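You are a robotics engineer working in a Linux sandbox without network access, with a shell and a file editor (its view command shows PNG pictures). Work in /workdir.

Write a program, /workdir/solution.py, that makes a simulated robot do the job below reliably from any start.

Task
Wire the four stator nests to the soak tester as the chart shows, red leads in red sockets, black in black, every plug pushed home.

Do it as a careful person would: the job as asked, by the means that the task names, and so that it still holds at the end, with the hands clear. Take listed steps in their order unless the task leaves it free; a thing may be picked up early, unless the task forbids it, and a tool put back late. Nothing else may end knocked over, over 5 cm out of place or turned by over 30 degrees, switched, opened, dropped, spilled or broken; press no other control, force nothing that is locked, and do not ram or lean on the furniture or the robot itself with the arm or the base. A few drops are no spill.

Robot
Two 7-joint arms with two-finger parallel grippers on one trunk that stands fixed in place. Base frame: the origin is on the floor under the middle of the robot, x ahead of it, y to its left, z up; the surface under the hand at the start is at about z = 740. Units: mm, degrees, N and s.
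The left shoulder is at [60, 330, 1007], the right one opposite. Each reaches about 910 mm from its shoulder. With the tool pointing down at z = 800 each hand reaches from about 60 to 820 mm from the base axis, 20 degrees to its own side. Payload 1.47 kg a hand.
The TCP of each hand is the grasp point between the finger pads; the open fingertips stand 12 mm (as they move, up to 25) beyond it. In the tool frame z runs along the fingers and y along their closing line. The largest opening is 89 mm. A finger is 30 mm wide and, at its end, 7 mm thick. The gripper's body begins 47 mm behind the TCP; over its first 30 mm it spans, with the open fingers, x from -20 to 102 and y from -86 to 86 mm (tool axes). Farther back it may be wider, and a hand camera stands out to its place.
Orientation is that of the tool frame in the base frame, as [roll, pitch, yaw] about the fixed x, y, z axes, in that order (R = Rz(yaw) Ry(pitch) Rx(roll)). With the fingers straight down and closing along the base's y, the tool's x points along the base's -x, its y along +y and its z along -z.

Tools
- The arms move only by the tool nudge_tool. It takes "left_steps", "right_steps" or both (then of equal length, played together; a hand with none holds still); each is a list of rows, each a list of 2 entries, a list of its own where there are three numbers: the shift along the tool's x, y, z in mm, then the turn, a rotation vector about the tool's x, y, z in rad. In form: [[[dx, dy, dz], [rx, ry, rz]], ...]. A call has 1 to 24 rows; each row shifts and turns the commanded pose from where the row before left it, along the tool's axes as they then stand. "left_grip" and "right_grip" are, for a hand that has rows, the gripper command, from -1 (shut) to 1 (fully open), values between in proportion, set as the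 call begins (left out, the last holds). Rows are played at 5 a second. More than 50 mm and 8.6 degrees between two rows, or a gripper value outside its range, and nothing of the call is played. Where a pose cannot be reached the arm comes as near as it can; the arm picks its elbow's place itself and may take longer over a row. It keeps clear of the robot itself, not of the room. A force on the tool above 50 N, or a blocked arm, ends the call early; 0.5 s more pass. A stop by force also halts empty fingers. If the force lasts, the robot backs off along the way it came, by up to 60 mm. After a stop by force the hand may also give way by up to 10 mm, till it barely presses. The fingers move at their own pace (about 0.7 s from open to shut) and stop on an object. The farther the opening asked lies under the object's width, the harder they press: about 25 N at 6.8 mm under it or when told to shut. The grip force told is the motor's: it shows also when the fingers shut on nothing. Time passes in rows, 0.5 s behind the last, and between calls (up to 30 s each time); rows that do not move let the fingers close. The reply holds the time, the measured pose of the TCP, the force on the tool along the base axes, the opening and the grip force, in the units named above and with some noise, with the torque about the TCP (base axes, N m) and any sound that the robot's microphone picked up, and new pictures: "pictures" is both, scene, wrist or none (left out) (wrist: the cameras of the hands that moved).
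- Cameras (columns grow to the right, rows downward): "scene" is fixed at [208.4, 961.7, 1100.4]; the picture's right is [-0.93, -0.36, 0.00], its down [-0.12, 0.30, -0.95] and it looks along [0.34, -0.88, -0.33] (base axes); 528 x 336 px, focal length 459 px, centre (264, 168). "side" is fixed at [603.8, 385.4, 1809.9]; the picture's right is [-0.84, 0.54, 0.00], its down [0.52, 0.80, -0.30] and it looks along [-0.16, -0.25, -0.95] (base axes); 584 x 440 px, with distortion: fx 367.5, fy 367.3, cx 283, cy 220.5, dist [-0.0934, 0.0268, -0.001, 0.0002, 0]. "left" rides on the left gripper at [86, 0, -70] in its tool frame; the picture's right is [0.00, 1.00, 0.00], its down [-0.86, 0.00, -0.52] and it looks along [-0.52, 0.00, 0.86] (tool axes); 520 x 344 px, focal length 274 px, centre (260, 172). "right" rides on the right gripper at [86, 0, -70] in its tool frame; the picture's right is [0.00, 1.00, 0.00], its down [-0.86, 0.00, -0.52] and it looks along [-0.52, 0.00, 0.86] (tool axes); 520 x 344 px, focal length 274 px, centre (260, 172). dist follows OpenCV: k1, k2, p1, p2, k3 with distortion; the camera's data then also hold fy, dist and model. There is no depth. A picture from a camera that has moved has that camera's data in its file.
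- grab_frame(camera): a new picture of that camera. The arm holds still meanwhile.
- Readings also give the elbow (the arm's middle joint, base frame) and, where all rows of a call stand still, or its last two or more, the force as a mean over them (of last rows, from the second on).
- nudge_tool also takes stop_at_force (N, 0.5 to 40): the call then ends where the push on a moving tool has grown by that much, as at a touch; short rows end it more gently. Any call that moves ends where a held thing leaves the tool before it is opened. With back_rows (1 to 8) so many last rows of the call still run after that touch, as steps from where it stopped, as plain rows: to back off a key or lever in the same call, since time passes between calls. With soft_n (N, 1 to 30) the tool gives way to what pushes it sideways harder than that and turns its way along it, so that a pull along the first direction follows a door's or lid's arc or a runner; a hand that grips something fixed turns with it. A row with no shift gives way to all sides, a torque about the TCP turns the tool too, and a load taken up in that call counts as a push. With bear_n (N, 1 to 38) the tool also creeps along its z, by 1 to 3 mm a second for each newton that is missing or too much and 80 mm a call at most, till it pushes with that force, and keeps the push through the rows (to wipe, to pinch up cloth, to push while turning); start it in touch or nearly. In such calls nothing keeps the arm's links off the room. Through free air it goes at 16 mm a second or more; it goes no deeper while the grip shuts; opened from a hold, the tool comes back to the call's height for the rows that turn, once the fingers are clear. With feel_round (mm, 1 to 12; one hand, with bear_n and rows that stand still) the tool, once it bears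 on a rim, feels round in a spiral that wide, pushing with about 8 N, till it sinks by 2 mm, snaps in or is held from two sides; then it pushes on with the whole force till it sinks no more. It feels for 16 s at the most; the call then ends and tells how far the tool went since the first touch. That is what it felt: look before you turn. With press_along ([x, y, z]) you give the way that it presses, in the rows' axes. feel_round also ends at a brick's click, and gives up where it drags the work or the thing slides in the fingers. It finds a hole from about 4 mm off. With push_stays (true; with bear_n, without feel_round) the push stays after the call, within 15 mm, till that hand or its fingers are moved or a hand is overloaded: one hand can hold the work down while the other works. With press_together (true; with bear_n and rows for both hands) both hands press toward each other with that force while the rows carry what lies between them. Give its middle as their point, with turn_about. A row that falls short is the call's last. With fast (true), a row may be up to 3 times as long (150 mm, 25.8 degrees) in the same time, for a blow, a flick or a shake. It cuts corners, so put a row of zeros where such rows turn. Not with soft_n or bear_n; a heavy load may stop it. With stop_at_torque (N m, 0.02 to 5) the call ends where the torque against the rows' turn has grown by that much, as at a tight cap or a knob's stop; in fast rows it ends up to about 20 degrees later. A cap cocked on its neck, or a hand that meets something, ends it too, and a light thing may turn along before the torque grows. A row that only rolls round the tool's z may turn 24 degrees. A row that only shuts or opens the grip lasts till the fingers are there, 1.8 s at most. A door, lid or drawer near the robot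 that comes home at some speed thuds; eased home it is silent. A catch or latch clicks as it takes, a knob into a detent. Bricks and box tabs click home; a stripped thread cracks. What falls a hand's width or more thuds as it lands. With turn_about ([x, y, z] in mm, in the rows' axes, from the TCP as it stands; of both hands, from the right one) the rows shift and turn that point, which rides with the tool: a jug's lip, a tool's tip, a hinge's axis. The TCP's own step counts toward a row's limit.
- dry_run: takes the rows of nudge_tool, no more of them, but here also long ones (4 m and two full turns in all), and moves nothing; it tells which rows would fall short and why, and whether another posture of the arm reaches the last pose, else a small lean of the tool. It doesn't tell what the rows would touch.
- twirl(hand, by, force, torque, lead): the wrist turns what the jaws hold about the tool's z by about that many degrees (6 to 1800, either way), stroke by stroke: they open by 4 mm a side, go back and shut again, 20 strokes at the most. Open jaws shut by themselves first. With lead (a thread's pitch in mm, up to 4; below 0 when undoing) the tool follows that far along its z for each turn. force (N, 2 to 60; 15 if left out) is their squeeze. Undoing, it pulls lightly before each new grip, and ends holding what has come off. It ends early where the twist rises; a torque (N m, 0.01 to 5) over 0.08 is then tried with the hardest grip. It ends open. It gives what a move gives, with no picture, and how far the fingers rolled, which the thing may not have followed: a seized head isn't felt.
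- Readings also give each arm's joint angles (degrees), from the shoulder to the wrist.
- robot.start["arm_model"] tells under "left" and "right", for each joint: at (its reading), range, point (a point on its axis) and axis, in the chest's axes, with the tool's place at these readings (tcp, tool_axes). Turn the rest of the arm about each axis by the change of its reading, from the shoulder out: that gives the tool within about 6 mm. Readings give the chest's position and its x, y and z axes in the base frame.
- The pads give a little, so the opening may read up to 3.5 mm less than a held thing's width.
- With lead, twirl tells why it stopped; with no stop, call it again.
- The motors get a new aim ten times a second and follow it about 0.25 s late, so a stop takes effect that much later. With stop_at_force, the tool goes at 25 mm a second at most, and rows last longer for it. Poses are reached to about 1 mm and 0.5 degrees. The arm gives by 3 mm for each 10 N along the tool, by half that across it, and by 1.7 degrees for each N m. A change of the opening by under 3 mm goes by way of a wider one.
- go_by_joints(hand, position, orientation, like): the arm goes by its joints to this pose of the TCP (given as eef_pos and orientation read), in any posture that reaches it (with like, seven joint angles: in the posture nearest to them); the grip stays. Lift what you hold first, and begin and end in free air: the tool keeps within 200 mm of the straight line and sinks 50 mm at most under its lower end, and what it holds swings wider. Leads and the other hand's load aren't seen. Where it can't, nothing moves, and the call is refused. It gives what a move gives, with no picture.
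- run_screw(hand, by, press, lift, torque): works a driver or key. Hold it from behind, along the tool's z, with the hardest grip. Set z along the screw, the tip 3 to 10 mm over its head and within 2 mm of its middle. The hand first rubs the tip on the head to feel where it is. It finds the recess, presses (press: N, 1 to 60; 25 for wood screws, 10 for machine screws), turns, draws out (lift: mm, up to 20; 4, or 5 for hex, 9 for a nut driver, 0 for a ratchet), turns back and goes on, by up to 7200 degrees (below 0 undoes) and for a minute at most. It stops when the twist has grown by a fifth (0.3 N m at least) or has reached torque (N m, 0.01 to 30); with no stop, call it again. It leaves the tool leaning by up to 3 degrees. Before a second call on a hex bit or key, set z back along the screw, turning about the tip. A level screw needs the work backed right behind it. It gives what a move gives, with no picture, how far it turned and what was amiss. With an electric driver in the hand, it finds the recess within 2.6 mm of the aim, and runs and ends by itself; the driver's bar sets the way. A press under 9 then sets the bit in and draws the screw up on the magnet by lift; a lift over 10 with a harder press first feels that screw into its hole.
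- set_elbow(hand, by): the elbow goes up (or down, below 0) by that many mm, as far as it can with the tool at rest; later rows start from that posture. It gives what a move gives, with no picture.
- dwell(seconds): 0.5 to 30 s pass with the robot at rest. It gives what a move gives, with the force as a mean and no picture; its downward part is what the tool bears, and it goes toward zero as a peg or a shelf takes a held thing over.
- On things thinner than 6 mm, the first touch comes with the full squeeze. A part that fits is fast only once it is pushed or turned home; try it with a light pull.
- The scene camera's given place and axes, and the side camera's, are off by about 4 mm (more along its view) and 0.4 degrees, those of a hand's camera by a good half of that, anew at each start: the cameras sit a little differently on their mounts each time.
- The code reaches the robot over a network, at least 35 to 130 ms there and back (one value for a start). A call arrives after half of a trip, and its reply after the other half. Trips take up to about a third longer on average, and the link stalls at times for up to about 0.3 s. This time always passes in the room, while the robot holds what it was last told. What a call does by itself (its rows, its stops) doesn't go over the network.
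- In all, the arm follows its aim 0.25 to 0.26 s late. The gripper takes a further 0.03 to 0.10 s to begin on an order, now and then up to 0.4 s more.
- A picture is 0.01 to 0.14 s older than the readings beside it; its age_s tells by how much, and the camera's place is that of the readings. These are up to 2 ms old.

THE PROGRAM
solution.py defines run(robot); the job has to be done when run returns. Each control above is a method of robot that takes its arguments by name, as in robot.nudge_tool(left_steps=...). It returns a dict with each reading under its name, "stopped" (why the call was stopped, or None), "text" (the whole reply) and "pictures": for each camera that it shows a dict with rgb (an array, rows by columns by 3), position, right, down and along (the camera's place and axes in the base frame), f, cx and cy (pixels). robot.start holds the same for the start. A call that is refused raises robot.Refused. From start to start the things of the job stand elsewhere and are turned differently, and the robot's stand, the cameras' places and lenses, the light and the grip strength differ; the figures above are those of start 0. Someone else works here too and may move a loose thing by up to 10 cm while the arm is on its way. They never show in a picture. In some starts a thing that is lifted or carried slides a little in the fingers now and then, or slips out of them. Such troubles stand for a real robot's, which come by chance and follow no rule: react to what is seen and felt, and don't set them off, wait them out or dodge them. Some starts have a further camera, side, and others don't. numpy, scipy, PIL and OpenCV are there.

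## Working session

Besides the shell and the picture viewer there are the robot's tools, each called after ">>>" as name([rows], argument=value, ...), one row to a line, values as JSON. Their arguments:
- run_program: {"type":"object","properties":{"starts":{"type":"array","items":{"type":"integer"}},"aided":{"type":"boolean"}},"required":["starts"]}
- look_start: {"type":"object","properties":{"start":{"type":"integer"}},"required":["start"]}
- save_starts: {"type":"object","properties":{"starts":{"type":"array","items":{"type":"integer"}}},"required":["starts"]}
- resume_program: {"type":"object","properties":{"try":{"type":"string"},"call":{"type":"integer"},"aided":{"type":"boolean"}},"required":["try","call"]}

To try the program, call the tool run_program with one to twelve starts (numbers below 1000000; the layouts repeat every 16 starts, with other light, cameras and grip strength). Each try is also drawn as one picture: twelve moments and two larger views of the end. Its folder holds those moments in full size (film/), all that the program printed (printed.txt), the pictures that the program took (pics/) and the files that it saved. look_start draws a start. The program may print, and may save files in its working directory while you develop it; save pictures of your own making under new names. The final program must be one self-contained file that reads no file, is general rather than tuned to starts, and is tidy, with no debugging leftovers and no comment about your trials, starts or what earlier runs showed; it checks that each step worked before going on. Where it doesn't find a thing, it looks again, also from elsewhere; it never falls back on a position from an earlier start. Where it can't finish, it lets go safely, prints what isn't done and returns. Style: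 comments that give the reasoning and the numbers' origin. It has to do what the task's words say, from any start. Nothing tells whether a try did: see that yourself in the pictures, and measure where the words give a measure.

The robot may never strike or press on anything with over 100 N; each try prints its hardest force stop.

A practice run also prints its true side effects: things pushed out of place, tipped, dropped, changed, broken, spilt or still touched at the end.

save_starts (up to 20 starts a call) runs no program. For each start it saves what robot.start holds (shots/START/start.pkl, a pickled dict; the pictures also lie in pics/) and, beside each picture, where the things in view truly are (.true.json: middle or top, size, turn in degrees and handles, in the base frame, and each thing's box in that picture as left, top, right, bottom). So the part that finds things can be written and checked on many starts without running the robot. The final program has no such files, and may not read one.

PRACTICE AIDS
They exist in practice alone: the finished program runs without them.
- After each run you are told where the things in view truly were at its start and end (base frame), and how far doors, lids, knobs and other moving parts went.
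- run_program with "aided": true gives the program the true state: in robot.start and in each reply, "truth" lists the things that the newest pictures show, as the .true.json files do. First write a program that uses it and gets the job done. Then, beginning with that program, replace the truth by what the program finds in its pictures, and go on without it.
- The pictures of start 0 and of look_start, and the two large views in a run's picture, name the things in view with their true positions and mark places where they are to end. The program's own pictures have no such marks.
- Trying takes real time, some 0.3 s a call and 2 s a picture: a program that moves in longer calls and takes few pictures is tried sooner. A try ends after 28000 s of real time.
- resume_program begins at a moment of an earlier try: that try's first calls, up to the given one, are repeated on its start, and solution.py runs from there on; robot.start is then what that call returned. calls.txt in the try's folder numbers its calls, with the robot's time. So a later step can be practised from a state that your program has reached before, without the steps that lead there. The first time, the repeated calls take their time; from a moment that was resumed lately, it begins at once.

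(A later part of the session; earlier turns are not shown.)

```bash
cd /workdir; cat src/f_work.py
```

```text
# ------------------------------------------------------------- the handwork

def tip_pattern():
    """Weights for a plug's front, in cells of 0.25 from 18 behind its tip: for what is not mat, and for
    what is pale. Seen from behind, 12 of the pin show; the barrel's rim hides the rest."""
    along, across = np.mgrid[-18:4.1:0.25, -6:6.1:0.25]
    side, bare = np.abs(across), (along > -12) & (along < 0)
    parts = bare & (side < 1.4), (along < -12.5) & (side < 5), bare & (side > 3.4), (along > 0.5) & (side < 1.4)
    pin, barrel, beside, ahead = (np.float32(part / part.sum()) for part in parts)
    return 0.75 * (barrel - beside) + 0.25 * (pin - ahead), pin - 0.6 * beside - 0.4 * ahead


class Worker:
    """One hand's steps with a plug: take it, set it right in the fingers, put it in, pull it out."""

    CAGE = 17.0   # an opening in which a barrel is free but cannot turn away
    TIP_WEIGHTS = tip_pattern()

    def __init__(self, hand, ground):
        self.hand, self.ground, self.bench = hand, ground, ground.bench
        self.plan = Planner(hand, ground)
        self.hold = None                        # of the plug in the fingers
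        self.blocked = collections.Counter()    # how often a cord seemed to be in the way at each socket

    def go(self, goal, **options):
        way = self.plan.route(self.hand.pose, goal, self.hold)
        if not way:
            raise Trouble("there is no clear way")
        self.hand.move(*way, **options)

    def rise(self):
        """Up to where the hand is clear of the bench: straight, or as nearly so as the arm can."""
        hand, level = self.hand, self.bench.floor + CLEAR
        place, axes = hand.pose
        if place[2] > level - 25:
            return
        goals = [(np.array([place[0] + ahead, place[1] + hand.side * out, level]), axes)
                 for ahead, out in ((0, 0), (40, 0), (-40, 0), (20, 50), (-90, 0))]
        for goal in goals:
            if hand.can_follow([goal]):
                return hand.move(goal)
        # A joint is at its end. Only a change of posture frees it, and that needs some air first.
        hand.shift(max(0.0, level - 75 - place[2]) * UP)
        hand.travel(next((goal for goal in goals if hand.reach(goal) is not None), goals[0]))

    def check_held(self):
        if self.hand.opening < 2 * PLUG_RADIUS - 3:   # a barrel reads 12.3
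            self.hold = None
            raise Trouble("the plug has slipped out of the fingers")

    def touch_down(self, grasp):
        """From 15 over the grasp down to the bench, then just off it; False if something is in the way."""
        self.hand.settle(grasp.above(15), 1.0)
        self.hand.shift(-17 * UP, step=2.5, stop_at_force=3)
        high = self.hand.pose[0][2] - grasp.pose[0][2]
        say("touch", round(high, 1))
        self.hand.shift((0.8 + max(self.hand.force[2], 0) / 4) * UP, rest=0)
        return high < 4.5   # a cord under a finger does no harm

    def take(self, grasp, high, look):
        """Look again from close by, for the aim and as the lead may have moved; then grip."""
        hand = self.hand
        hand.travel(high)
        way = self.plan.through([hand.pose, look])
        if not way:
            raise Trouble("there is no clear way down")
        hand.move(*way, opening=grasp.opening)
        for _ in range(2):
            close = Survey(self.ground, [hand.look()], grasp.plug.middle, (75, 75))
            same = [p for p in close.plugs(grasp.plug.colour, 0.35) if p.matches(grasp.plug, 16, 30)]
            if not same:
                raise Trouble("the plug is not where it was seen")
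            plug = min(same, key=lambda p: np.linalg.norm(p.middle - grasp.plug.middle))
            say("close", plug.middle - grasp.plug.middle, round(wrap(plug.yaw - grasp.plug.yaw)), round(plug.score, 2))
            turned = Grasp(plug, grasp.lean, grasp.skew)
            grasp = turned if self.plan.fits(turned.pose) else Grasp(plug, grasp.lean, wrap(grasp.yaw - plug.yaw))
            self.go(grasp.above(15))
            if self.touch_down(grasp):
                return self.close_on(grasp)
            hand.shift(10 * UP, rest=0)
            self.go(look)
        raise Trouble("a finger comes down on something")

    def close_on(self, grasp):
        """Grip and lift. At the full lean the hand first shifts along the plug till it sits right."""
        hand = self.hand
        for attempt in range(6):
            hand.grip(0)
            if not 5 < hand.opening < 2 * PLUG_RADIUS + 3:
                break
            slip = self.slip(grasp) if grasp.lean == LEAN else 0.0
            if -1.8 < slip < 2.2 and hand.opening > 2 * PLUG_RADIUS - 2:
                place, axes = hand.pose
                tip = place + axes @ grasp.hold.tip + slip * grasp.pin
                pin = heading(yaw_of(axes[:, 1]) + 90)
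                self.hold = Hold((place, axes), np.append(tip[:2], grasp.plug.middle[2]), pin)
                hand.move((place + 30 * UP, axes))
                return self.check_held()
            hand.grip(min(self.CAGE + 3 * attempt, OPENING))   # wider each time: a finger may drag the plug along
            hand.shift(slip * grasp.pin, step=5)
        raise Trouble("the fingers do not close well on the plug")

    def slip(self, grasp):
        """How much farther than meant the plug lies out of the fingers, from where its tip is seen."""
        view, (place, axes) = self.hand.look(), self.hand.pose
        tip = np.append((place + axes @ grasp.hold.tip)[:2], grasp.plug.middle[2])
        along, across = np.mgrid[-30:25:0.25, -12:12.1:0.25]
        found = []
        for skew in (-12, -6, 0, 6, 12):   # a barrel gripped by its end sits askew
            rgb, _ = view.at(Plug(None, tip, grasp.yaw + skew).point(along, across))
            blue = blueness(rgb)
            solid = ramp(blue / max(np.percentile(blue, 70), 0.08), 0.75, 0.35)
            pale = 0.6 * np.log(rgb[..., :2].min(2) + 10)
            match = sum(cv2.matchTemplate(np.float32(values), weights, cv2.TM_CCORR)
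                        for values, weights in zip((solid, pale), self.TIP_WEIGHTS))
            _, best, _, (_, row) = cv2.minMaxLoc(match)
            found.append((best, along[row, 0] + 18))
        best, slip = max(found)
        say("slip", slip, round(float(best), 2), round(self.hand.opening, 1))
        if best < 0.85:   # a plug in clear view gives about 1.4
            raise Trouble("the plug cannot be made out between the fingers")
        return slip

    def regrip(self, goal, lean):
        """Lay the held plug at the goal, and go to the full lean while it lies between the loose fingers."""
        hand, down = self.hand, Grasp(goal, lean)
        self.go(down.above(15), stop_at_force=10)   # the cord may catch, or wind round the turning fingers
        self.check_held()
        touched = self.touch_down(down)
        hand.grip(self.CAGE)
        self.hold = None
        tilt = [Grasp(goal, step).above(1.5) for step in np.linspace(lean, LEAN, 10)]
        if not touched or not self.plan.through(tilt):
            raise Trouble("the plug cannot be gripped anew there")
        hand.move(*tilt[1:])
        hand.settle(Grasp(goal).above(0.8), 0.8)
        self.close_on(Grasp(goal))

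    def carry_cord(self, grasp, high, way):
        """Grip a lying cord, take it along the way and let it go."""
        hand = self.hand
        hand.travel(high, self.CAGE)
        self.go(grasp.above(15))
        if not self.touch_down(grasp):
            raise Trouble("a finger comes down on something")
        hand.grip(0)
        say("cord", round(hand.opening, 1))
        if not 1 < hand.opening < PLUG_RADIUS:   # a cord reads about 3
            raise Trouble("the fingers do not close on the cord alone")
        hand.move(*way, step=15)
        self.let_go()

    def tip_from(self, hole):
        """How far the held plug's tip is beside the hole, and how deep."""
        place, axes = self.hand.pose
        off = place + axes @ self.hold.tip - hole
        return np.hypot(*off[:2]), -off[2]

    def wipe(self, hole, yaw, way):
        """Come down beside the socket and push cords off it. A touch on the box tells just where the tip is."""
        hand, hold, start = self.hand, self.hold, hole - 14 * way
        heights = -self.tip_from(hole)[1], 6
        hand.move(*(hold.upright(yaw, start + height * UP) for height in heights), step=20)
        hand.shift(-11 * UP, step=2, stop_at_force=2)
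        say("wipe", round(way @ self.bench.left + 2 * way @ self.bench.ahead), round(-self.tip_from(hole)[1], 1))
        hold.tip -= self.tip_from(hole)[1] * hold.axis
        hand.settle(hold.upright(yaw, start + 0.8 * UP), 0.6)
        hand.shift(33 * way, step=5, stop_at_force=4)   # to just short of the box's edge, 20 from the nests' row
        say("to", round(self.tip_from(hole)[0]), round(-self.tip_from(hole)[1], 1))

    def push(self, force, rows=3, **feeling):
        """Along the pin. Feeling round finds the hole, and in the hole it frees a canted pin."""
        self.hand.play([self.hand.STILL] * rows, bear_n=force, press_along=self.hold.axis.tolist(), **feeling)
        say("push", force, np.array(self.tip_from(self.hole)), self.hand.link.snapped)

    def push_home(self):
        """The last 4 mm take about 11 N. Feeling ends at the snap, up to 2 before the end; a plain push follows."""
        for _ in range(2):
            self.push(18, feel_round=2)
            if self.hand.link.snapped:
                return self.push(18, rows=6)

    def regrip_standing(self, hole, yaw):
        """Let the plug right itself in the hole, and grip it 2 higher than usual: clear of a cord on the box."""
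        hand, hold = self.hand, Hold.usual()
        hold.tip += 2 * hold.axis
        pose = hold.upright(yaw, hole - self.tip_from(hole)[1] * UP)
        say("look", hand.look().n)
        hand.grip(self.CAGE)
        hand.move(pose)
        hand.settle(pose, 1.0)
        hand.grip(0)
        say("regrip", round((hold.tip - self.hold.tip) @ hold.axis, 1), round(hand.opening, 1))
        self.hold = hold
        self.check_held()

    def put_in(self, socket, yaw):
        """From over the socket: find the hole, push the plug home, let go. A cord under the barrel keeps the
        plug 2 to 4 high, also one that hung in the air over the socket; each new try wipes another way."""
        hand, link, bench, hole = self.hand, self.hand.link, self.bench, self.bench.sockets[socket]
        self.hole = hole
        side = cord_side(hand.look(), hole, bench.left)
        ways = itertools.cycle((bench.ahead, -bench.ahead, (side or 1) * bench.left, -(side or 1) * bench.left))
        ways = itertools.chain([side * bench.left], ways)
        for tries, way in enumerate(itertools.islice(ways, self.blocked[socket], self.blocked[socket] + 4)):
            if way.any():
                self.wipe(hole, yaw, way)
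            hand.move(self.hold.upright(yaw, hole + UP))
            hand.settle(self.hold.upright(yaw, hole + UP), 0.8)
            self.check_held()
            link.snapped = False
            self.push(6, feel_round=5 if tries else 3)   # lightly, or the dragging pin turns the plug in the fingers
            beside, depth = self.tip_from(hole)
            found = beside < 5.5 and 6 < depth < PIN + 2
            if found and tries and not link.snapped:
                self.regrip_standing(hole, yaw)
            if found or link.snapped:
                self.push_home()
            self.ground.note(socket, link.snapped)
            if link.snapped and (self.tip_from(hole)[1] > HOME or tries == 3):
                return self.let_go()
            say("look", hand.look().n)
            askew = self.tip_from(hole)[1] > PIN + 5 if found else depth > 2   # the tip cannot be where it should
            hand.shift(25 * UP, step=4)
            hand.move(self.hold.upright(yaw, hole + ENTRY * UP))
            self.check_held()
            self.ground.note(socket, False)
            if askew:
                raise Trouble("the plug sits askew in the fingers")
            self.blocked[socket] += 1
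        raise Trouble("the plug does not go home")

    def let_go(self):
        """Open, and draw the fingers off the plug, upward and a little backward."""
        hand = self.hand
        hand.grip(max(OPENING, hand.opening))
        self.hold = None
        place, axes = hand.pose
        way = (place + 25 * UP - 15 * axes[:, 2], axes), (place + 60 * UP - 25 * axes[:, 2], axes)
        if place[2] < self.bench.floor + CLEAR - 50 and hand.can_follow(way):
            hand.move(*way)

    def pull_out(self, socket, best):
        """Take a plug out of its socket, held as for putting it in."""
        hand, hole, hold = self.hand, self.bench.sockets[socket], Hold.usual()
        self.ground.note(socket, False)
        try:
            for yaw in self.plan.stances(socket, hold, best)[:6:2]:
                entry, home = (hold.upright(yaw, hole + h * UP) for h in (ENTRY, -PIN))
                self.rise()
                hand.travel((entry[0] + 60 * UP, entry[1]), OPENING)
                hand.move((home[0] + 45 * UP, home[1]))
                hand.settle((home[0] + 45 * UP, home[1]), 1.2)
                if not hand.shift(-45 * UP, step=5, stop_at_force=6)["stopped"]:
                    hand.settle(home, 1.0)
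                    hand.grip(0)
                    if abs(hand.opening - 2 * PLUG_RADIUS) < 2:
                        self.hold, popped = hold, hand.link.popped
                        hand.shift(25 * UP, step=4)
                        hand.link.popped = popped   # this pop is meant
                        hand.move(entry)
                        return self.check_held()
                self.let_go()
            raise Trouble("the plug in the socket cannot be gripped")
        except Trouble:
            self.ground.note(socket, True)
            hand.link.popped = True   # a look will tell whether it is still in
            raise
```

```bash
cd /workdir; cat src/g_job.py
```

```text
# ------------------------------------------------------------------ the job

def socket_name(socket):
    row, column = socket
    return f"{('red', 'black')[column % 2]} {('1234', 'ABCD')[row][column // 2]}"


class Side:
    """One hand's share of the links, wired with the leads that lie on its side."""

    # Places to look from, as arguments of look. The fingers hide a part of each picture.
    NEAR = [(0, 130, 320), (0, 290, 320)]
    WIDE = [(-150, 170, 330, -110), (130, 170, 330, -70)]
    FAR = [(110, 350, 340, -90, 12), (-110, 350, 340, -90, 12)]

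    def __init__(self, hand, ground, links):
        self.hand, self.ground, self.bench = hand, ground, ground.bench
        self.worker = Worker(hand, ground)
        self.plan = self.worker.plan
        # The outer socket comes first: the lead's other plug can then lie on the mat beside the boxes.
        self.links = [tuple(sorted(link, key=lambda socket: hand.side * socket[1])) for link in links]
        self.begun = None     # the link last begun
        self.resting = []     # the other leads' plugs, as they lay then
        self.laid = None      # where its free plug was last laid
        self.options = {}     # for each socket, where a free plug can be laid
        self.tried_grasps, self.tried_stances, self.tried_landings = [], [], []
        self.survey = self.busy = None
        self.steps_left = 28  # eight are needed if all goes well

    @property
    def to_do(self):
        return [link for link in self.links if not self.ground.standing.issuperset(link)]

    @property
    def first(self):
        """The place of the socket whose lead waits for its second plug to be put in, or None."""
        if self.begun in self.to_do and self.begun[0] in self.ground.standing:
            return self.bench.sockets[self.begun[0]]
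        return None

    @property
    def anchor(self):
        """Where the cord of the plug at hand leads to."""
        return self.laid if self.first is None else self.first

    # -- looking

    def look(self, ahead, out, height, yaw=-90, tilt=0):
        self.worker.rise()
        place = self.bench.point(ahead, self.hand.side * (self.bench.end + out), height)
        return self.hand.look_from(place, self.hand.yaw(yaw), tilt)

    def look_about(self, wide):
        places = wide * self.WIDE + self.NEAR
        middle = self.bench.point(0, self.hand.side * (self.bench.end + 190))
        self.survey = Survey(self.ground, [self.look(*place) for place in places], middle, (350, 260))

    def check_sockets(self):
        """Bring the record of the filled sockets into line with two slanting views."""
        self.hand.link.popped = False
        views = [self.look(-190, out, 290, 180, 47) for out in (-70, -200)]
        for socket in itertools.product(range(2), range(8)):
            votes = [plug_stands(view, self.bench.sockets[socket], socket[1] % 2) for view in views]
            say("votes", socket, socket in self.ground.standing, votes)
            unwired = any(socket in link and self.ground.standing.isdisjoint(link) for link in self.links)
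            if socket in self.ground.standing and sum(votes) < 0:
                print("socket", socket_name(socket), "has lost its plug")
                self.ground.note(socket, False)
            elif unwired and sum(votes) == 2:
                self.ground.note(socket, True)
                self.begun = None   # it was not heard to snap home, so it is to be pulled out again

    def plugs(self, colour):
        """The lying plugs of a colour, joined to leads by their cords and by the way
        a lead lies untouched: plugs side by side, 38 apart."""
        plugs = self.survey.plugs(colour)
        traces = [self.survey.cords(plug, plugs) for plug in plugs]
        bonds = []
        for (i, a), (j, b) in itertools.combinations(enumerate(plugs), 2):
            along, across = ((b.middle - a.middle) @ heading(a.yaw + q) for q in (0, 90))
            twins = abs(wrap(a.yaw - b.yaw)) < 15 and abs(along) < 12 and abs(abs(across) - 38) < 8
            bonds.append((max(traces[i][j][0], traces[j][i][0]) + 0.6 * twins, i, j))
        for bond, i, j in sorted(bonds, reverse=True):
            a, b = plugs[i], plugs[j]
            if a.partner is None and b.partner is None and bond > 0.55:
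                a.partner, b.partner, a.cord, b.cord = b, a, traces[i][j][1], traces[j][i][1]
        return plugs

    def free_plug(self):
        """The other plug of the lead that has one plug in, or None. It is the one that has come to
        the others; where those have moved too, it has no partner and lies about where it was laid."""
        colour = self.begun[0][1] % 2
        plugs, others = self.plugs(colour), [p for p in self.resting if p.colour == colour]
        fresh = [p for p in plugs if not any(p.matches(other, 6, 12) for other in others)]
        say("loose", [(round(np.linalg.norm(p.middle - self.first)), round(np.linalg.norm(p.middle - self.laid)), round(float(p.score), 2), p.partner is None) for p in fresh], "of", len(plugs), len(others))
        if len(fresh) > 1 or len(plugs) - len(fresh) < len(others):
            fresh = [p for p in fresh if p.partner is None and np.linalg.norm(p.middle - self.laid) < 90]
        fresh = [p for p in fresh if np.linalg.norm(p.middle - self.first) < CORD + 25]
        if len(fresh) != 1:
            return None
        fresh[0].partner, fresh[0].cord = None, fresh[0].point([0, -150])[:, :2]
        return fresh[0]

    # -- choosing

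    def stance(self, link):
        """The camera's heading for both plugs of a link that leaves their cord without twist:
        across the link, on the robot's side. A twisted cord flops over the sockets."""
        return self.hand.side * yaw_of(self.bench.sockets[link[1]] - self.bench.sockets[link[0]]) - 105

    def crowded(self, places, busy=None):
        return self.survey.grid.sample(self.busy if busy is None else busy, places, outside=5.0)

    def goals(self, near, busy):
        """Free places to lay a plug where the hand fits at its full lean, the least trouble first.
        A cord springs back unless it runs straight back from the plug."""
        found, twists = [], (-120, -105, -90, -75, -60, 75, 90, 105)
        for ahead, out, twist in itertools.product(range(-200, 201, 20), range(80, 301, 20), twists):
            place = self.bench.point(ahead, self.hand.side * (self.bench.end + out), PLUG_RADIUS)
            goal, cord = Plug(None, place, self.hand.yaw(twist)), (place - self.anchor)[:2]
            bend = abs(wrap(goal.yaw - yaw_of(cord)))
            if self.first is None or (200 < np.linalg.norm(cord) < 295 and bend < 50):
                found.append((np.linalg.norm((place - near)[:2]) / 150 + bend / 60, goal))
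        crowds = self.crowded(np.reshape([goal.middle for _, goal in found], (-1, 3)), busy)
        ranked = (found[i][1] for i in np.argsort([cost for cost, _ in found] + 1.5 * crowds))
        return (goal for goal in ranked if all(self.plan.easy(Grasp(goal).above(0, back)) for back in (10, -15)))

    def landings(self, socket):
        """How a lead's free plug may come to lie, the least trouble first: (trouble, plug, hand's pose).
        It comes down on its pin and falls toward the socket. At 285 from there the cord has no
        slack to speak of; slack makes it bow out and hang on a stator."""
        if socket not in self.options:
            self.options[socket] = []
            for twist, distance in itertools.product(range(50, 141, 10), (225, 255, 285)):
                yaw = self.hand.yaw(twist)
                place = self.bench.sockets[socket] + distance * heading(yaw) + (PLUG_RADIUS - BOX_HEIGHT) * UP
                plug = Plug(None, place, yaw)
                hang = self.plan.hanging(plug.point(30))
                if hang is not None and any(self.plan.easy(Grasp(plug, lean).pose) for lean in (20, 0)):
                    direct = np.mean([self.plan.easy(Grasp(plug, LEAN, skew).pose) for skew in (-15, 0, 15)])
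                    trouble = abs(twist - 90) / 70 + (285 - distance) / 80 - 0.4 * direct
                    self.options[socket].append((trouble, plug, hang))
        found = []
        for trouble, plug, hang in self.options[socket]:
            crowd = self.crowded(plug.point([25, 0, -25, -60, -100])) @ [0.5, 0.5, 0.5, 0.1, 0.1]   # the plug, its cord
            tried = sum(np.linalg.norm(plug.middle - place) < 45 for s, place in self.tried_landings if s == socket)
            found.append((trouble + crowd + tried, plug, hang))
        return sorted(found, key=lambda landing: landing[0])

    def tried(self, plug):
        """The grasps tried so far on a plug lying just like this."""
        return [grasp for grasp in self.tried_grasps if plug.matches(grasp.plug, 10, 15)]

    def grasps(self, plug):
        """The ways to take a plug, the least trouble first."""
        tried = self.tried(plug)

        def trouble(grasp):
            alike = sum(1 + (abs(g.skew - grasp.skew) < 20) for g in tried if (g.lean == LEAN) == (grasp.lean == LEAN))
            detour = 0 if grasp.lean == LEAN else 1.2 + abs(grasp.lean - 10) / 100
            return (grasp.skew / 25) ** 2 + 10 * grasp.clutter(self.survey) + detour + alike

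        return sorted((Grasp(plug, lean, skew) for lean in (LEAN, 40, 20, 0, -25)
                       for skew in (0, 15, -15, 30, -30, 45, -45)), key=trouble)

    # -- doing

    def get(self, plug):
        """Take the plug so that it can be put in: at the full lean where that fits, or else
        more upright, to carry it to a better place and regrip there. False if it cannot be reached."""
        self.busy, goals = self.survey.busy(plug, plug.partner), None
        for grasp in self.grasps(plug):
            poses, goal = self.plan.approach(grasp), None
            if poses and grasp.lean != LEAN:
                goals = goals or list(itertools.islice(self.goals(plug.middle, self.survey.busy(plug)), 40))
                goal = next((goal for goal in goals if self.plan.carries(grasp, Grasp(goal, grasp.lean))), None)
            if poses and (goal or grasp.lean == LEAN):
                say("FETCH" if goal else "TAKE", plug.middle[:2].round(), round(plug.yaw), grasp.lean, grasp.skew, "cl", round(grasp.clutter(self.survey), 2), *(("to", goal.middle[:2].round(), goal.yaw) if goal else ()))
                self.tried_grasps.append(grasp)
                self.worker.take(grasp, *poses)
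                if goal:
                    self.laid = self.laid if self.first is None else goal.middle
                    self.worker.regrip(goal, grasp.lean)
                return True
        return False

    def set_aside(self, plug):
        """Lift a plug by its cord and lay it 75 to one side; dragged flat, it would take its twin along.
        False if no piece of the cord is within reach."""
        survey, busy, found = self.survey, self.survey.busy(plug), []
        cord = [ways[0] for ways, _, _ in survey.follow(plug, 150)][-1]
        for i, swerve in itertools.product(range(10, 31, 2), (60, 90, 120, -60, -90, -120)):   # 40 to 120 behind it
            piece = Plug(None, np.append(cord[i], plug.middle[2]), yaw_of(cord[i - 3] - cord[i + 3]))
            aside = 75 * heading(plug.yaw + swerve)
            goals = np.array([piece.middle, plug.middle, plug.point(35)]) + aside
            on_mat = survey.grid.sample(survey.open, goals, order=0).all()
            if on_mat and survey.grid.sample(survey.leads, piece.middle) > 0.3:
                fingers = piece.point(*np.meshgrid(range(-16, 17), [*range(-19, -5), *range(6, 20)]))
                trouble = 20 * survey.grid.sample(survey.leads, fingers).mean() + self.crowded(goals, busy).mean()
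                found += [(trouble + (i + lean) / 100, Grasp(Plug(None, piece.middle, piece.yaw + flip), lean), aside)
                          for lean in (0, 20) for flip in (0, 180)]
        for _, grasp, aside in sorted(found, key=lambda choice: choice[0])[:60]:
            (place, axes), ahead = grasp.above(5), plug.point(BARREL) - grasp.plug.middle
            top = place + 0.6 * ahead + (np.linalg.norm(ahead) + 15) * UP   # where the plug hangs free
            poses = self.plan.approach(grasp)
            way = poses and self.plan.through([(stop, axes) for stop in (place, top, top + aside, place + aside)])
            if way:
                say("ASIDE", plug.middle[:2].round(), round(plug.yaw), "at", place[:2].round(), round(grasp.yaw), grasp.lean, aside[:2].round())
                self.tried_grasps.append(Grasp(plug))
                self.worker.carry_cord(grasp, poses[0], way)
                return True
        return False

    def follow_one(self, ways, **pace):
        """Carry the held plug along the first of the ways (lists of poses) that is clear and within reach."""
        for stops in ways:
            way = self.plan.through([self.hand.pose, *stops], self.worker.hold)
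            if way and self.hand.can_follow(way):
                self.hand.move(*way, **pace)
                self.worker.check_held()
                return True
        return False

    def carry_in(self, link, socket, ways):
        """Put the held plug in; `ways` gives the ways to the socket for a heading of the camera."""
        hand, hold = self.hand, self.worker.hold
        tried = [yaw for s, yaw in self.tried_stances if s == socket]
        for yaw in self.plan.stances(socket, hold, self.stance(link), tried)[:10]:
            hover, home = (hold.upright(yaw, self.bench.sockets[socket] + h * UP) for h in (HOVER, -PIN - 5))
            for stops in ways(yaw):
                way = self.plan.through([hand.pose, *stops, hover], hold)
                if way and hand.can_follow(way + [home]):
                    say("CARRY", socket_name(socket), "psi", yaw, len(stops))
                    hand.move(*way, step=30, angle=7.5)
                    self.worker.check_held()
                    self.tried_stances.append((socket, yaw))
                    return self.worker.put_in(socket, yaw)
        raise Trouble(f"there is no way to socket {socket_name(socket)}")

    def begin(self, link):
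        """Lift the held lead clear of all others, let its free plug down on a free place, put the held one in."""
        hand, (place, axes) = self.hand, self.hand.pose
        self.begun, yaw = link, yaw_of(axes[:, 1]) + 90

        def lifts(hang):
            for share in (0, 0.25, 0.5, 0.75, 1):
                top = self.plan.hanging(place + share * (hang[0] - place))
                if top is not None:
                    yield [(place + 60 * UP, axes), top]
                    yield [(place + 40 * UP, axes), (0.5 * (place + top[0]), tool_axes(yaw, 20)), top]

        for _, plug, hang in self.landings(link[0])[:6]:
            if self.follow_one(lifts(hang)):
                say("SPREAD", plug.middle[:2].round(), round(plug.yaw), round(np.linalg.norm(plug.middle - self.bench.sockets[link[0]])), round(_, 1), "top", hand.pose[0].round())
                self.laid = plug.middle
                self.tried_landings.append((link[0], plug.middle))
                # Twelve rows last two swings of the hanging plug, which leaves it at rest.
                if self.follow_one([[hang]], step=max(np.linalg.norm(hang[0] - hand.pose[0]), 1.0) / 11.5):
                    halfway = 0.6 * hang[0] + 0.4 * (self.bench.sockets[link[0]] + 100 * UP), hang[1]
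                    return self.carry_in(link, link[0], lambda yaw: ([], [halfway]))
                break
        raise Trouble("the lead cannot be lifted and laid out")

    def finish(self):
        """Put the held second plug in. It passes high over the first, which lifts the cord clear of all other plugs."""
        (place, axes), hold = self.hand.pose, self.worker.hold
        first, second = (self.bench.sockets[socket] for socket in self.begun)

        def ways(yaw):
            for height, lean in itertools.product((200, 140), (20, LEAN)):
                lifted = place + 0.35 * (first - place) + 130 * UP, tool_axes(yaw_of(axes[:, 1]) + 90, lean)
                yield [(place + 0.05 * (first - place) + 50 * UP, axes), lifted,
                       hold.upright(yaw, first + height * UP), hold.upright(yaw, second + ENTRY * UP)]

        self.carry_in(self.begun, self.begun[1], ways)

    def first_plug(self):
        """Choose a lead and a link of its colour, and begin it."""
        plugs, tasks = [p for colour in (RED, BLACK) for p in self.plugs(colour)], []
        for plug in plugs:
            lead = [p.point(np.arange(-24, 28, 4))[:, :2] for p in (plug, plug.partner) if p]
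            lead = np.vstack(lead + ([] if plug.cord is None else [plug.cord]))
            over = self.survey.mean[1 - plug.colour] - self.survey.mean[plug.colour]
            trouble = (min((self.survey.grid.sample(over, lead) > 0.4).sum(), 3)   # another lead lies on it
                       + 2 * (plug.partner is None) - plug.score + 10 * Grasp(plug).clutter(self.survey)
                       + (not self.plan.easy(Grasp(plug).pose)) + len(self.tried(plug)))
            self.busy = self.survey.busy(plug, plug.partner)
            for link in self.to_do:
                if link[0][1] % 2 == plug.colour and self.landings(link[0]):
                    # Leads near the boxes first, which clears the way for the cords;
                    # and the middle nests' sockets first, as the cords come to lie over them.
                    way = np.linalg.norm(plug.middle - self.bench.sockets[link[0]] - 40 * self.bench.ahead)
                    outward = abs(max(link)[1] - 3.5)
                    tasks.append((trouble + self.landings(link[0])[0][0] + way / 200 + 0.7 * outward, plug, link))
        tasks.sort(key=lambda task: task[0])
        for _, plug, link in tasks:
            # An open finger needs 28 between two barrels. Where one way has failed, the other is tried next.
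            hemmed = any(0 < np.linalg.norm(p.middle - plug.middle) < 28 for p in plugs)
            if (hemmed + len(self.tried(plug))) % 2 and self.set_aside(plug):
                return
            self.resting = [p for p in plugs if p is not plug and p is not plug.partner]
            self.laid = plug.point(-150)
            if self.get(plug):
                return self.begin(link)
        if not any(self.set_aside(plug) for _, plug, _ in tasks):
            raise Trouble("no plug that is wanted is seen within reach")

    def lay_anew(self, link, socket, plug=None):
        """Pull a lead's one plug out and begin the link again: that frees its other plug wherever it lies."""
        say("PULL OUT")
        lying = self.survey.plugs(RED) + self.survey.plugs(BLACK)
        self.resting = [p for p in lying if not (plug and p.overlaps(plug))]
        self.busy = self.survey.busy(plug)
        self.laid = self.bench.point(0, self.hand.side * (self.bench.end + 250))
        self.worker.pull_out(socket, self.stance(link))
        self.begin(link)

    def put_away(self):
        """After a failed step: lay a held plug flat on the mat, and get the fingers clear.
        It goes back the way it came, for a twisted cord kinks."""
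        hand, hold, (place, axes) = self.hand, self.worker.hold, self.hand.pose

        def ways():
            passes = [] if self.first is None else [[(self.first + height * UP, axes)] for height in (230, 170)]
            for goal in itertools.islice(self.goals(place if self.first is None else self.laid, self.busy), 10):
                end = Grasp(goal).above(20)
                for stops, lean in itertools.product(passes + [[]], (20, LEAN)):
                    yield [*stops, (end[0] + 0.35 * (self.anchor - end[0]) + 130 * UP, tool_axes(goal.yaw, lean)), end]

        if hold is not None and hand.opening > 2 * PLUG_RADIUS - 3:
            level = abs(axes[2] @ hold.axis) < 0.3 and place[2] < self.bench.floor + 150
            if not level and self.follow_one(ways(), step=30):
                self.laid = hand.pose[0]
                say("AWAY", hand.pose[0].round(), round(yaw_of(hand.pose[1][:, 1]) + 90))
            hand.shift((self.bench.floor + 20 - hand.pose[0][2]) * UP, step=5, stop_at_force=3)
        self.worker.let_go()

    def step(self, failures):
        """Put one plug in. After a failure the look is wider; after two, a lead with one plug in is laid anew."""
        self.look_about(wide=failures > 0)
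        if self.first is not None:
            plug = self.free_plug()
            if plug is not None and failures % 3 < 2 and self.get(plug):
                return self.finish()
            if failures == 0:
                raise Trouble("the lead's other plug is not seen within reach")
            return self.lay_anew(self.begun, self.begun[0], plug)
        for link in self.to_do:
            for socket in self.ground.standing.intersection(link):
                return self.lay_anew(link, socket)
        self.first_plug()

    def take_turn(self):
        """Wire one more link, unless nothing helps, and make room for the other hand.
        A look at all sockets confirms the last link."""
        wanted, failures = len(self.to_do) - 1, 0
        while failures < 7:
            try:
                if self.hand.link.popped or failures % 3 == 2 or not self.to_do:
                    self.check_sockets()
                if len(self.to_do) <= wanted or self.steps_left == 0:
                    break
                self.steps_left -= 1
                self.step(failures)
                failures = 0
            except Trouble as trouble:
                failures += 1
                print(f"{self.hand.name} hand: {trouble}")
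                say("TROUBLE", trouble)
                attempt(self.put_away) or attempt(self.worker.let_go)
        self.leave()

    def leave(self):
        attempt(self.worker.rise)
        attempt(self.hand.park)


def attempt(action):
    """Whether the action went through."""
    try:
        action()
    except Trouble as trouble:
        print(trouble)
        return False
    return True


def find_bench(hands):
    """Find the sockets, then calibrate both cameras on them."""
    views = [View(hand, hand.link.now["pictures"][hand.name]) for hand in hands]
    hands[1].park()
    rough = find_lattice(views)
    for place, tilt in (([380, 60, 1120], 42), ([430, 60, 1120], 25), ([380, -60, 1150], 50), ([400, 200, 1150], 35)):
        if rough is None:
            views.append(hands[0].look_from(place, 180, tilt))
            rough = find_lattice(views)
    if rough is None:
        raise Trouble("the tester and the nests are not found")
    lattice = np.array([*rough[:2], BENCH_Z + BOX_HEIGHT, rough[2], ROW_GAP, 0, PAIR_PITCH, PAIR_WIDTH])
    bench, views = Bench(lattice), []
    for number, hand in enumerate(hands):
        for ahead, out, height, yaw, tilt in ((-110, 60, 270, 180, 32), (-170, 60, 170, 180, 62),
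                                              (-30, -20, 180, -90, 45), (-30, 110, 240, -90, 0)):
            views.append((number, hand.look_from(bench.point(ahead, hand.side * out, height), hand.yaw(yaw), tilt)))
        hand.park()
    return Bench(adjust(hands, views, lattice)), [view for _, view in views]


def find_links(hand, bench):
    """The pairs of sockets to join, from the chart, which stands behind the nests."""
    for left, height in ((30, 260), (-110, 260), (170, 260), (30, 200), (-40, 320)):
        ports = read_chart(hand.look_from(bench.point(-50, left, height), 180, 84))
        if ports is not None:
            print("the chart says", ", ".join(f"{nest} to {port + 1}" for nest, port in zip("ABCD", ports)))
            return [((1, 2 * nest + colour), (0, 2 * port + colour))
                    for nest, port in enumerate(ports) for colour in (RED, BLACK)]
    raise Trouble("the chart cannot be read")


def wire_all(hands):
    """Each hand wires the two red and the two black links nearest to its side, in turn with the other."""
    bench, views = find_bench(hands)
    links = sorted(find_links(hands[0], bench), key=lambda pair: pair[0][1] + pair[1][1])
    ground, sides = Ground(bench), []
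    for hand in hands:
        nearest = [[pair for pair in links[::hand.side] if pair[0][1] % 2 == colour] for colour in (RED, BLACK)]
        sides.append(Side(hand, ground, nearest[RED][:2] + nearest[BLACK][:2]))
        views += [sides[-1].look(*place) for place in Side.WIDE + Side.NEAR + Side.FAR]
        hand.park()
    ground.carve(views)
    for _ in range(10):   # four turns each, and more where a hand had to give up for a while
        for side in sides:
            if side.to_do and side.steps_left:
                side.take_turn()
    undone = [" to ".join(map(socket_name, link)) for side in sides for link in side.to_do]
    print("not done: " + ", ".join(undone) if undone else "all eight leads are wired")


def run(robot):
    link = Link(robot)
    hands = [Hand(link, "left"), Hand(link, "right")]
    if not attempt(lambda: wire_all(hands)):
        print("the wiring is not done")
        for hand in hands:
            attempt(hand.park)
```

```bash
cd /workdir; cat src/a_base.py
```

```text
"""Wire the four stator nests to the soak tester as the chart shows.

The hand cameras are calibrated on the sockets and the chart is read. The hands
then take turns, each wiring one of the leads that lie on its side: it lifts the
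lead clear, lays one plug out on the mat, puts the other in, and fetches the first.
A lying plug is taken with the hand leaning 60 degrees over its cord; a
quarter turn about the fingers' closing line then stands it upright, with
the hand 30 degrees off the vertical and the plug in view of its camera.
Units: mm, degrees (radians where named so), N.
"""
import collections
import itertools

import cv2
import numpy as np
from scipy import ndimage
from scipy.optimize import least_squares, linear_sum_assignment, minimize
from scipy.spatial.transform import Rotation

UP = np.array([0.0, 0.0, 1.0])

# The parts, as measured in close pictures.
PIN, BARREL, RELIEF = 14.0, 28.0, 10.0   # lengths along a plug, from its tip
PLUG_RADIUS = 6.0
CORD = 335.0                             # from relief to relief
BOX_HEIGHT = 30.0
SOCKET_RADIUS = 9.4                      # inner edge of the white ring
PAIR_PITCH, PAIR_WIDTH, ROW_GAP = 98.0, 48.0, 113.0

# The hand, in its tool frame.
BENCH_Z = 740.0                          # from the robot's description; only a first guess
MOUNT = np.array([86.0, 0.0, -70.0])     # nominal place of the camera
CAMERA_PITCH = 31.1                      # between its view and the tool's z
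FINGER_TIP, FINGER_HALF = 25.0, 15.0     # its end, with openings up to 35, and half its width
FULL_OPENING = 89.0
OPENING = 28.0                           # 8 a side round a barrel, clear of its twin 38 away


class Trouble(Exception):
    """A step did not work; the caller looks again and retries."""


# ---------------------------------------------------------------- geometry

def unit(v):
    v = np.asarray(v, float)
    return v / np.linalg.norm(v)


def heading(yaw):
    return np.array([np.cos(np.radians(yaw)), np.sin(np.radians(yaw)), 0.0])


def yaw_of(v):
    return float(np.degrees(np.arctan2(v[1], v[0])))


def wrap(angle):
    return (angle + 180.0) % 360.0 - 180.0


def turn(axis, angle):
    return Rotation.from_rotvec(np.radians(angle) * unit(axis)).as_matrix()


def rotvec(matrix):
    return Rotation.from_matrix(matrix).as_rotvec()


def disc(radius):
    return cv2.getStructuringElement(cv2.MORPH_ELLIPSE, (2 * radius + 1, 2 * radius + 1))


def ramp(values, zero, one):
    return np.clip((values - zero) / (one - zero), 0, 1)


def tool_axes(yaw, lean):
    """Tool axes with the camera toward `yaw` and the fingers tipped by `lean` toward that side (below 0: away)."""
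    h = heading(yaw)
    s, c = np.sin(np.radians(lean)), np.cos(np.radians(lean))
    x, z = c * h + s * UP, s * h - c * UP
    return np.stack([x, np.cross(z, x), z], 1)


def camera_pose(place, yaw, tilt):
    """Tool pose that puts the camera at `place`, the picture's top toward `yaw`,
    looking down and by `tilt` toward the picture's bottom."""
    axes = tool_axes(yaw, CAMERA_PITCH - tilt)
    return np.asarray(place, float) - axes @ MOUNT, axes


class Grid:
    """Cells on a level plane; rows run along the base's x, columns along its y."""

    def __init__(self, low, high, cell):
        self.low, self.cell = np.asarray(low, float)[:2], cell
        self.shape = tuple(np.ceil((np.asarray(high)[:2] - self.low) / cell).astype(int) + 1)
        self.xy = self.low + cell * np.moveaxis(np.indices(self.shape), 0, -1)

    @classmethod
    def around(cls, middle, half, cell):
        return cls(np.asarray(middle)[:2] - half, np.asarray(middle)[:2] + half, cell)

    def points(self, z):
        return np.dstack([self.xy, np.full(self.shape, float(z))])

    def sample(self, values, points, outside=0.0, order=1):
        index = (np.asarray(points)[..., :2] - self.low) / self.cell
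        flat = ndimage.map_coordinates(values, index.reshape(-1, 2).T, order=order, cval=outside)
        return flat.reshape(index.shape[:-1])


class View:
    """A hand camera's picture. Its place is taken from the TCP reading, in
    which all moves are made, and corrected by the hand's calibration."""

    def __init__(self, hand, picture):
        self.rgb = picture["rgb"].astype(np.float32)
        self.tcp, self.tool = hand.pose
        self.error = hand.camera_error
        u, _, v = np.linalg.svd(np.stack([picture[k] for k in ("right", "down", "along")], 1))
        self.given_axes = u @ v
        self.f = picture["f"]
        self.centre = np.array([picture["cx"], picture["cy"]]) - 0.5   # to pixel indices
        self.clear = self._outside_fingers(hand.opening)

    def placed(self, error=None):
        error = self.error if error is None else error
        return (self.tcp + self.tool @ (MOUNT + error[:3]),
                self.given_axes @ Rotation.from_rotvec(error[3:]).as_matrix())

    def project(self, points, error=None):
        place, axes = self.placed(error)
        local = (np.asarray(points, float) - place) @ axes
        return self.centre + self.f * local[..., :2] / np.maximum(local[..., 2:], 1e-3)

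    def ray(self, pixel):
        return self.placed()[1] @ np.append((pixel - self.centre) / self.f, 1.0)

    def _outside_fingers(self, opening):
        """Pixels not covered by the fingers and their links, with 3 mm to spare."""
        clear = np.ones(self.rgb.shape[:2], np.uint8)
        for side in (1, -1):
            for y0, y1, z0, z1 in ((-3, 12, -15, 28), (-3, 20, -25, 8), (-3, 45, -60, -12)):
                corners = np.array([[x, side * (opening / 2 + y), z] for x in (-18, 18)
                                    for y in (y0, y1) for z in (z0, z1)])
                pixels = self.project(self.tcp + corners @ self.tool.T)
                cv2.fillConvexPoly(clear, cv2.convexHull(pixels.astype(np.int32)), 0)
        return clear

    def at(self, points, image=None):
        """The picture's values where the points appear, and whether they are seen."""
        image = self.rgb if image is None else image
        pixels = np.clip(self.project(points), -9, 9999).astype(np.float32)
        shape = pixels.shape[:-1]
        rows = np.resize(pixels, (-(-pixels.size // 2048), 1024, 2))   # OpenCV wants a modest 2-D array
        values = cv2.remap(image, rows, None, cv2.INTER_LINEAR, borderMode=cv2.BORDER_REPLICATE)
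        seen = cv2.remap(self.clear, rows, None, cv2.INTER_NEAREST) > 0
        return np.resize(values, shape + image.shape[2:]), np.resize(seen, shape)


# -------------------------------------------------------------------- arms

class Kinematics:
    """The arm's chain from robot.start["arm_model"], to plan within its reach."""

    def __init__(self, model, chest):
        self.zero = np.radians(model["at"])
        self.low, self.high = np.radians(model["range"]).T
        self.points = np.array(model["point"]) + chest
        self.axes = np.array([unit(a) for a in model["axis"]])
        self.tcp, self.tool = np.array(model["tcp"]) + chest, np.array(model["tool_axes"]).T
        self.cross = np.array([np.cross(np.eye(3), a) for a in self.axes])

    def forward(self, joints):
        d = (joints - self.zero)[:, None, None]
        turns = np.eye(3) + np.sin(d) * self.cross + (1 - np.cos(d)) * self.cross @ self.cross
        rot, shift = np.eye(3), np.zeros(3)
        points, axes = np.zeros((7, 3)), np.zeros((7, 3))
        for i in range(7):
            points[i], axes[i] = rot @ self.points[i] + shift, rot @ self.axes[i]
            rot = rot @ turns[i]
            shift = points[i] - rot @ self.points[i]
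        return rot @ self.tcp + shift, rot @ self.tool, points, axes

    def solve(self, pose, joints, spare):
        """Joints (radians) near the given ones that reach the pose, or None. They keep `spare`
        degrees from their ends, and the elbow twice that from 21, where the arm is straight."""
        low, high = self.low + np.radians(spare), self.high - np.radians(spare)
        low[3] = np.radians(21 + 2 * spare)
        joints, best = np.clip(joints, low, high), np.inf
        for step in range(40):
            tcp, tool, points, axes = self.forward(joints)
            miss = np.r_[(pose[0] - tcp) / 300, rotvec(pose[1] @ tool.T)]
            size = np.abs(miss).max()
            if size < 2e-3:
                return joints
            if step > 8 and size > 0.98 * best:
                break
            best = min(best, size)
            jacobian = np.vstack([np.cross(axes, tcp - points).T / 300, axes.T])
            for _ in range(2):   # once more without the joints that push against their ends
                move = jacobian.T @ np.linalg.solve(jacobian @ jacobian.T + 1e-3 * np.eye(6), miss)
                jacobian[:, ((joints <= low) & (move < 0)) | ((joints >= high) & (move > 0))] = 0
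            joints = np.clip(joints + move * min(1.0, 0.4 / np.abs(move).max()), low, high)
        return None


class Link:
    """The robot and its latest readings."""

    def __init__(self, robot):
        self.robot, self.now = robot, dict(robot.start)
        self.snapped = self.popped = False   # a plug was heard to go home, or to leave its socket

    def call(self, control, **arguments):
        try:
            reply = getattr(self.robot, control)(**arguments)
        except self.robot.Refused as why:
            raise Trouble(f"{control} was refused: {why}") from None
        if control != "dry_run":
            self.now.update(reply)
            heard = " ".join(line for line in reply["text"].splitlines() if line.startswith("heard"))
            self.snapped |= "snap" in heard
            self.popped |= "pop" in heard
        return reply


class Hand:
    STILL = [[0.0, 0.0, 0.0], [0.0, 0.0, 0.0]]
    # The usual postures, joints 1 to 6: with the camera inward, and outward, where joint 7 is near its end.
    INWARD, OUTWARD = [30, 25, -25, 110, 25, 70], [55, 50, -45, 110, 0, 60]

    def __init__(self, link, name):
        self.link, self.name = link, name
        self.side = 1 if name == "left" else -1
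        self.arm = Kinematics(link.now["arm_model"][name], np.array(link.now["chest position"]))
        self.camera_error = np.zeros(6)   # shift in tool axes, turn (radians) in the camera's

    def _reading(self, key):
        return np.array(self.link.now[f"{self.name}_{key}"], float)

    @property
    def pose(self):
        angles = self._reading("orientation")
        return self._reading("eef_pos"), Rotation.from_euler("xyz", angles, degrees=True).as_matrix()

    @property
    def opening(self):
        return float(self._reading("grip_width"))

    @property
    def force(self):
        return self._reading("ft_force")

    @property
    def joints(self):
        return np.radians(self._reading("joint angles"))

    def yaw(self, left_yaw):
        """A heading given for the left hand, mirrored for the right one."""
        return wrap(self.side * left_yaw)

    def twist(self, axes):
        """The camera's heading, as for the left hand and in the span that joint 7 can turn through."""
        return (self.side * (yaw_of(axes[:, 1]) + 90) + 215) % 360 - 215

    def reach(self, pose):
        """Joints for the pose, near the usual posture; or None."""
        twist = self.twist(pose[1])
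        return self.arm.solve(pose, np.radians((self.OUTWARD if twist > 30 else self.INWARD) + [twist + 20]), 6)

    def between(self, start, goal, step, angle):
        """Poses on the straight way to the goal, turning the way round that joint 7 allows."""
        spin = self.side * (self.twist(goal[1]) - self.twist(start[1]))
        lean = rotvec(start[1].T @ turn(UP, -spin) @ goal[1])
        n = int(max(np.linalg.norm(goal[0] - start[0]) / step,
                    np.hypot(spin, np.degrees(np.linalg.norm(lean))) / angle)) + 1
        return [(start[0] + s * (goal[0] - start[0]),
                 turn(UP, s * spin) @ start[1] @ Rotation.from_rotvec(s * lean).as_matrix())
                for s in np.arange(1, n + 1) / n]

    def track(self, joints, stops):
        """The joints on the way through the stops, or None. Like the robot, this moves them as little as it can."""
        found = [joints]
        for pose in (pose for leg in zip(stops, stops[1:]) for pose in self.between(*leg, 60, 15)):
            found.append(self.arm.solve(pose, found[-1], 2))
            if found[-1] is None:
                return None
        return found

    def look(self):
        return View(self, self.link.call("grab_frame", camera=self.name)["pictures"][self.name])

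    def _rows(self, way, step, angle):
        (place, axes), rows = self.pose, []
        for goal, goal_axes in way:
            spin = rotvec(axes.T @ goal_axes)
            n = max(1, int(np.ceil(max(np.linalg.norm(goal - place) / step,
                                       np.degrees(np.linalg.norm(spin)) / angle))))
            for _ in range(n):
                rows.append([(axes.T @ (goal - place) / n).tolist(), (spin / n).tolist()])
                axes = axes @ Rotation.from_rotvec(spin / n).as_matrix()
            place = goal
        return rows

    def play(self, rows, opening=None, **options):
        """Play rows; the reply is that of the last call made."""
        if opening is not None:
            options[f"{self.name}_grip"] = 2 * opening / FULL_OPENING - 1
        for i in range(0, len(rows), 24):
            reply = self.link.call("nudge_tool", **{f"{self.name}_steps": rows[i:i + 24]}, **options)
            if reply["stopped"] or "out of reach" in reply["text"]:
                break
        return reply

    def can_follow(self, way):
        reply = self.link.call("dry_run", **{f"{self.name}_steps": self._rows(way, 500, 70)[:24]})
        return "fall short" not in reply["text"]

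    def move(self, *way, step=40.0, angle=8.0, **options):
        """Go through the poses in straight lines; a last still row lets the arm settle."""
        reply = self.play(self._rows(way, step, angle) + [self.STILL], **options)
        if reply["stopped"]:
            raise Trouble(f"the {self.name} hand was stopped: {reply['stopped']}")
        if "out of reach" in reply["text"]:
            self._by_joints(self.pose, self.joints)   # brings the aim back to where the hand is
            raise Trouble(f"the {self.name} hand fell short of its aim")

    def settle(self, pose, tolerance=0.5):
        """Correct the aim until the measured pose is the wanted one, or the tool bears on something."""
        for _ in range(4):
            place, axes = self.pose
            turned = np.degrees(np.linalg.norm(rotvec(axes.T @ pose[1])))
            if (np.linalg.norm(pose[0] - place) < tolerance and turned < 0.6) or np.linalg.norm(self.force) > 6:
                return
            self.move(pose)
        if np.linalg.norm(pose[0] - self.pose[0]) > tolerance + 1.5:
            raise Trouble(f"the {self.name} hand does not get to its place")

    def shift(self, by, step=40.0, rest=1, **options):
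        """Shift the aim by a vector in base axes, whatever the tool bears on."""
        place, axes = self.pose
        rows = self._rows([(place + by, axes)], step, 8.0)
        return self.play(rows + [self.STILL] * rest, **options)

    def grip(self, opening):
        self.play([self.STILL], opening)

    def _by_joints(self, pose, joints):
        angles = Rotation.from_matrix(pose[1]).as_euler("xyz", degrees=True)
        self.link.call("go_by_joints", hand=self.name, position=pose[0].tolist(),
                       orientation=angles.tolist(), like=np.degrees(joints).tolist())

    def travel(self, pose, opening=None):
        """Go to a pose in free air, and arrive in the usual posture: straight
        if that ends in it, else by the joints, which lets the hand swing wider."""
        joints, way = self.reach(pose), self.between(self.pose, pose, 500, 45)
        if joints is None:
            raise Trouble(f"a pose is out of the {self.name} hand's reach")
        ends = self.track(self.joints, [self.pose, pose])
        usual = ends is not None and np.abs(ends[-1] - joints).max() < np.radians(35)
        if not (usual and self.can_follow(way)):
            try:
                self._by_joints(pose, joints)
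                way = [pose]
            except Trouble:
                if not self.can_follow(way):
                    raise
        self.move(*way, opening=opening)

    def look_from(self, place, yaw, tilt):
        """A picture from about there: a place out of reach is drawn toward the shoulder."""
        place, home = np.array(place, float), self.arm.points[0] + [350.0, 0.0, 0.0]
        for _ in range(12):
            pose = camera_pose(place, yaw, tilt)
            if self.reach(pose) is not None:
                break
            place[:2] += 20 * unit((home - place)[:2])
        self.travel(pose, OPENING)
        return self.look()

    def park(self):
        self.travel((np.array([380.0, self.side * 400, 1060.0]), tool_axes(self.yaw(-135), 0)), OPENING)
```

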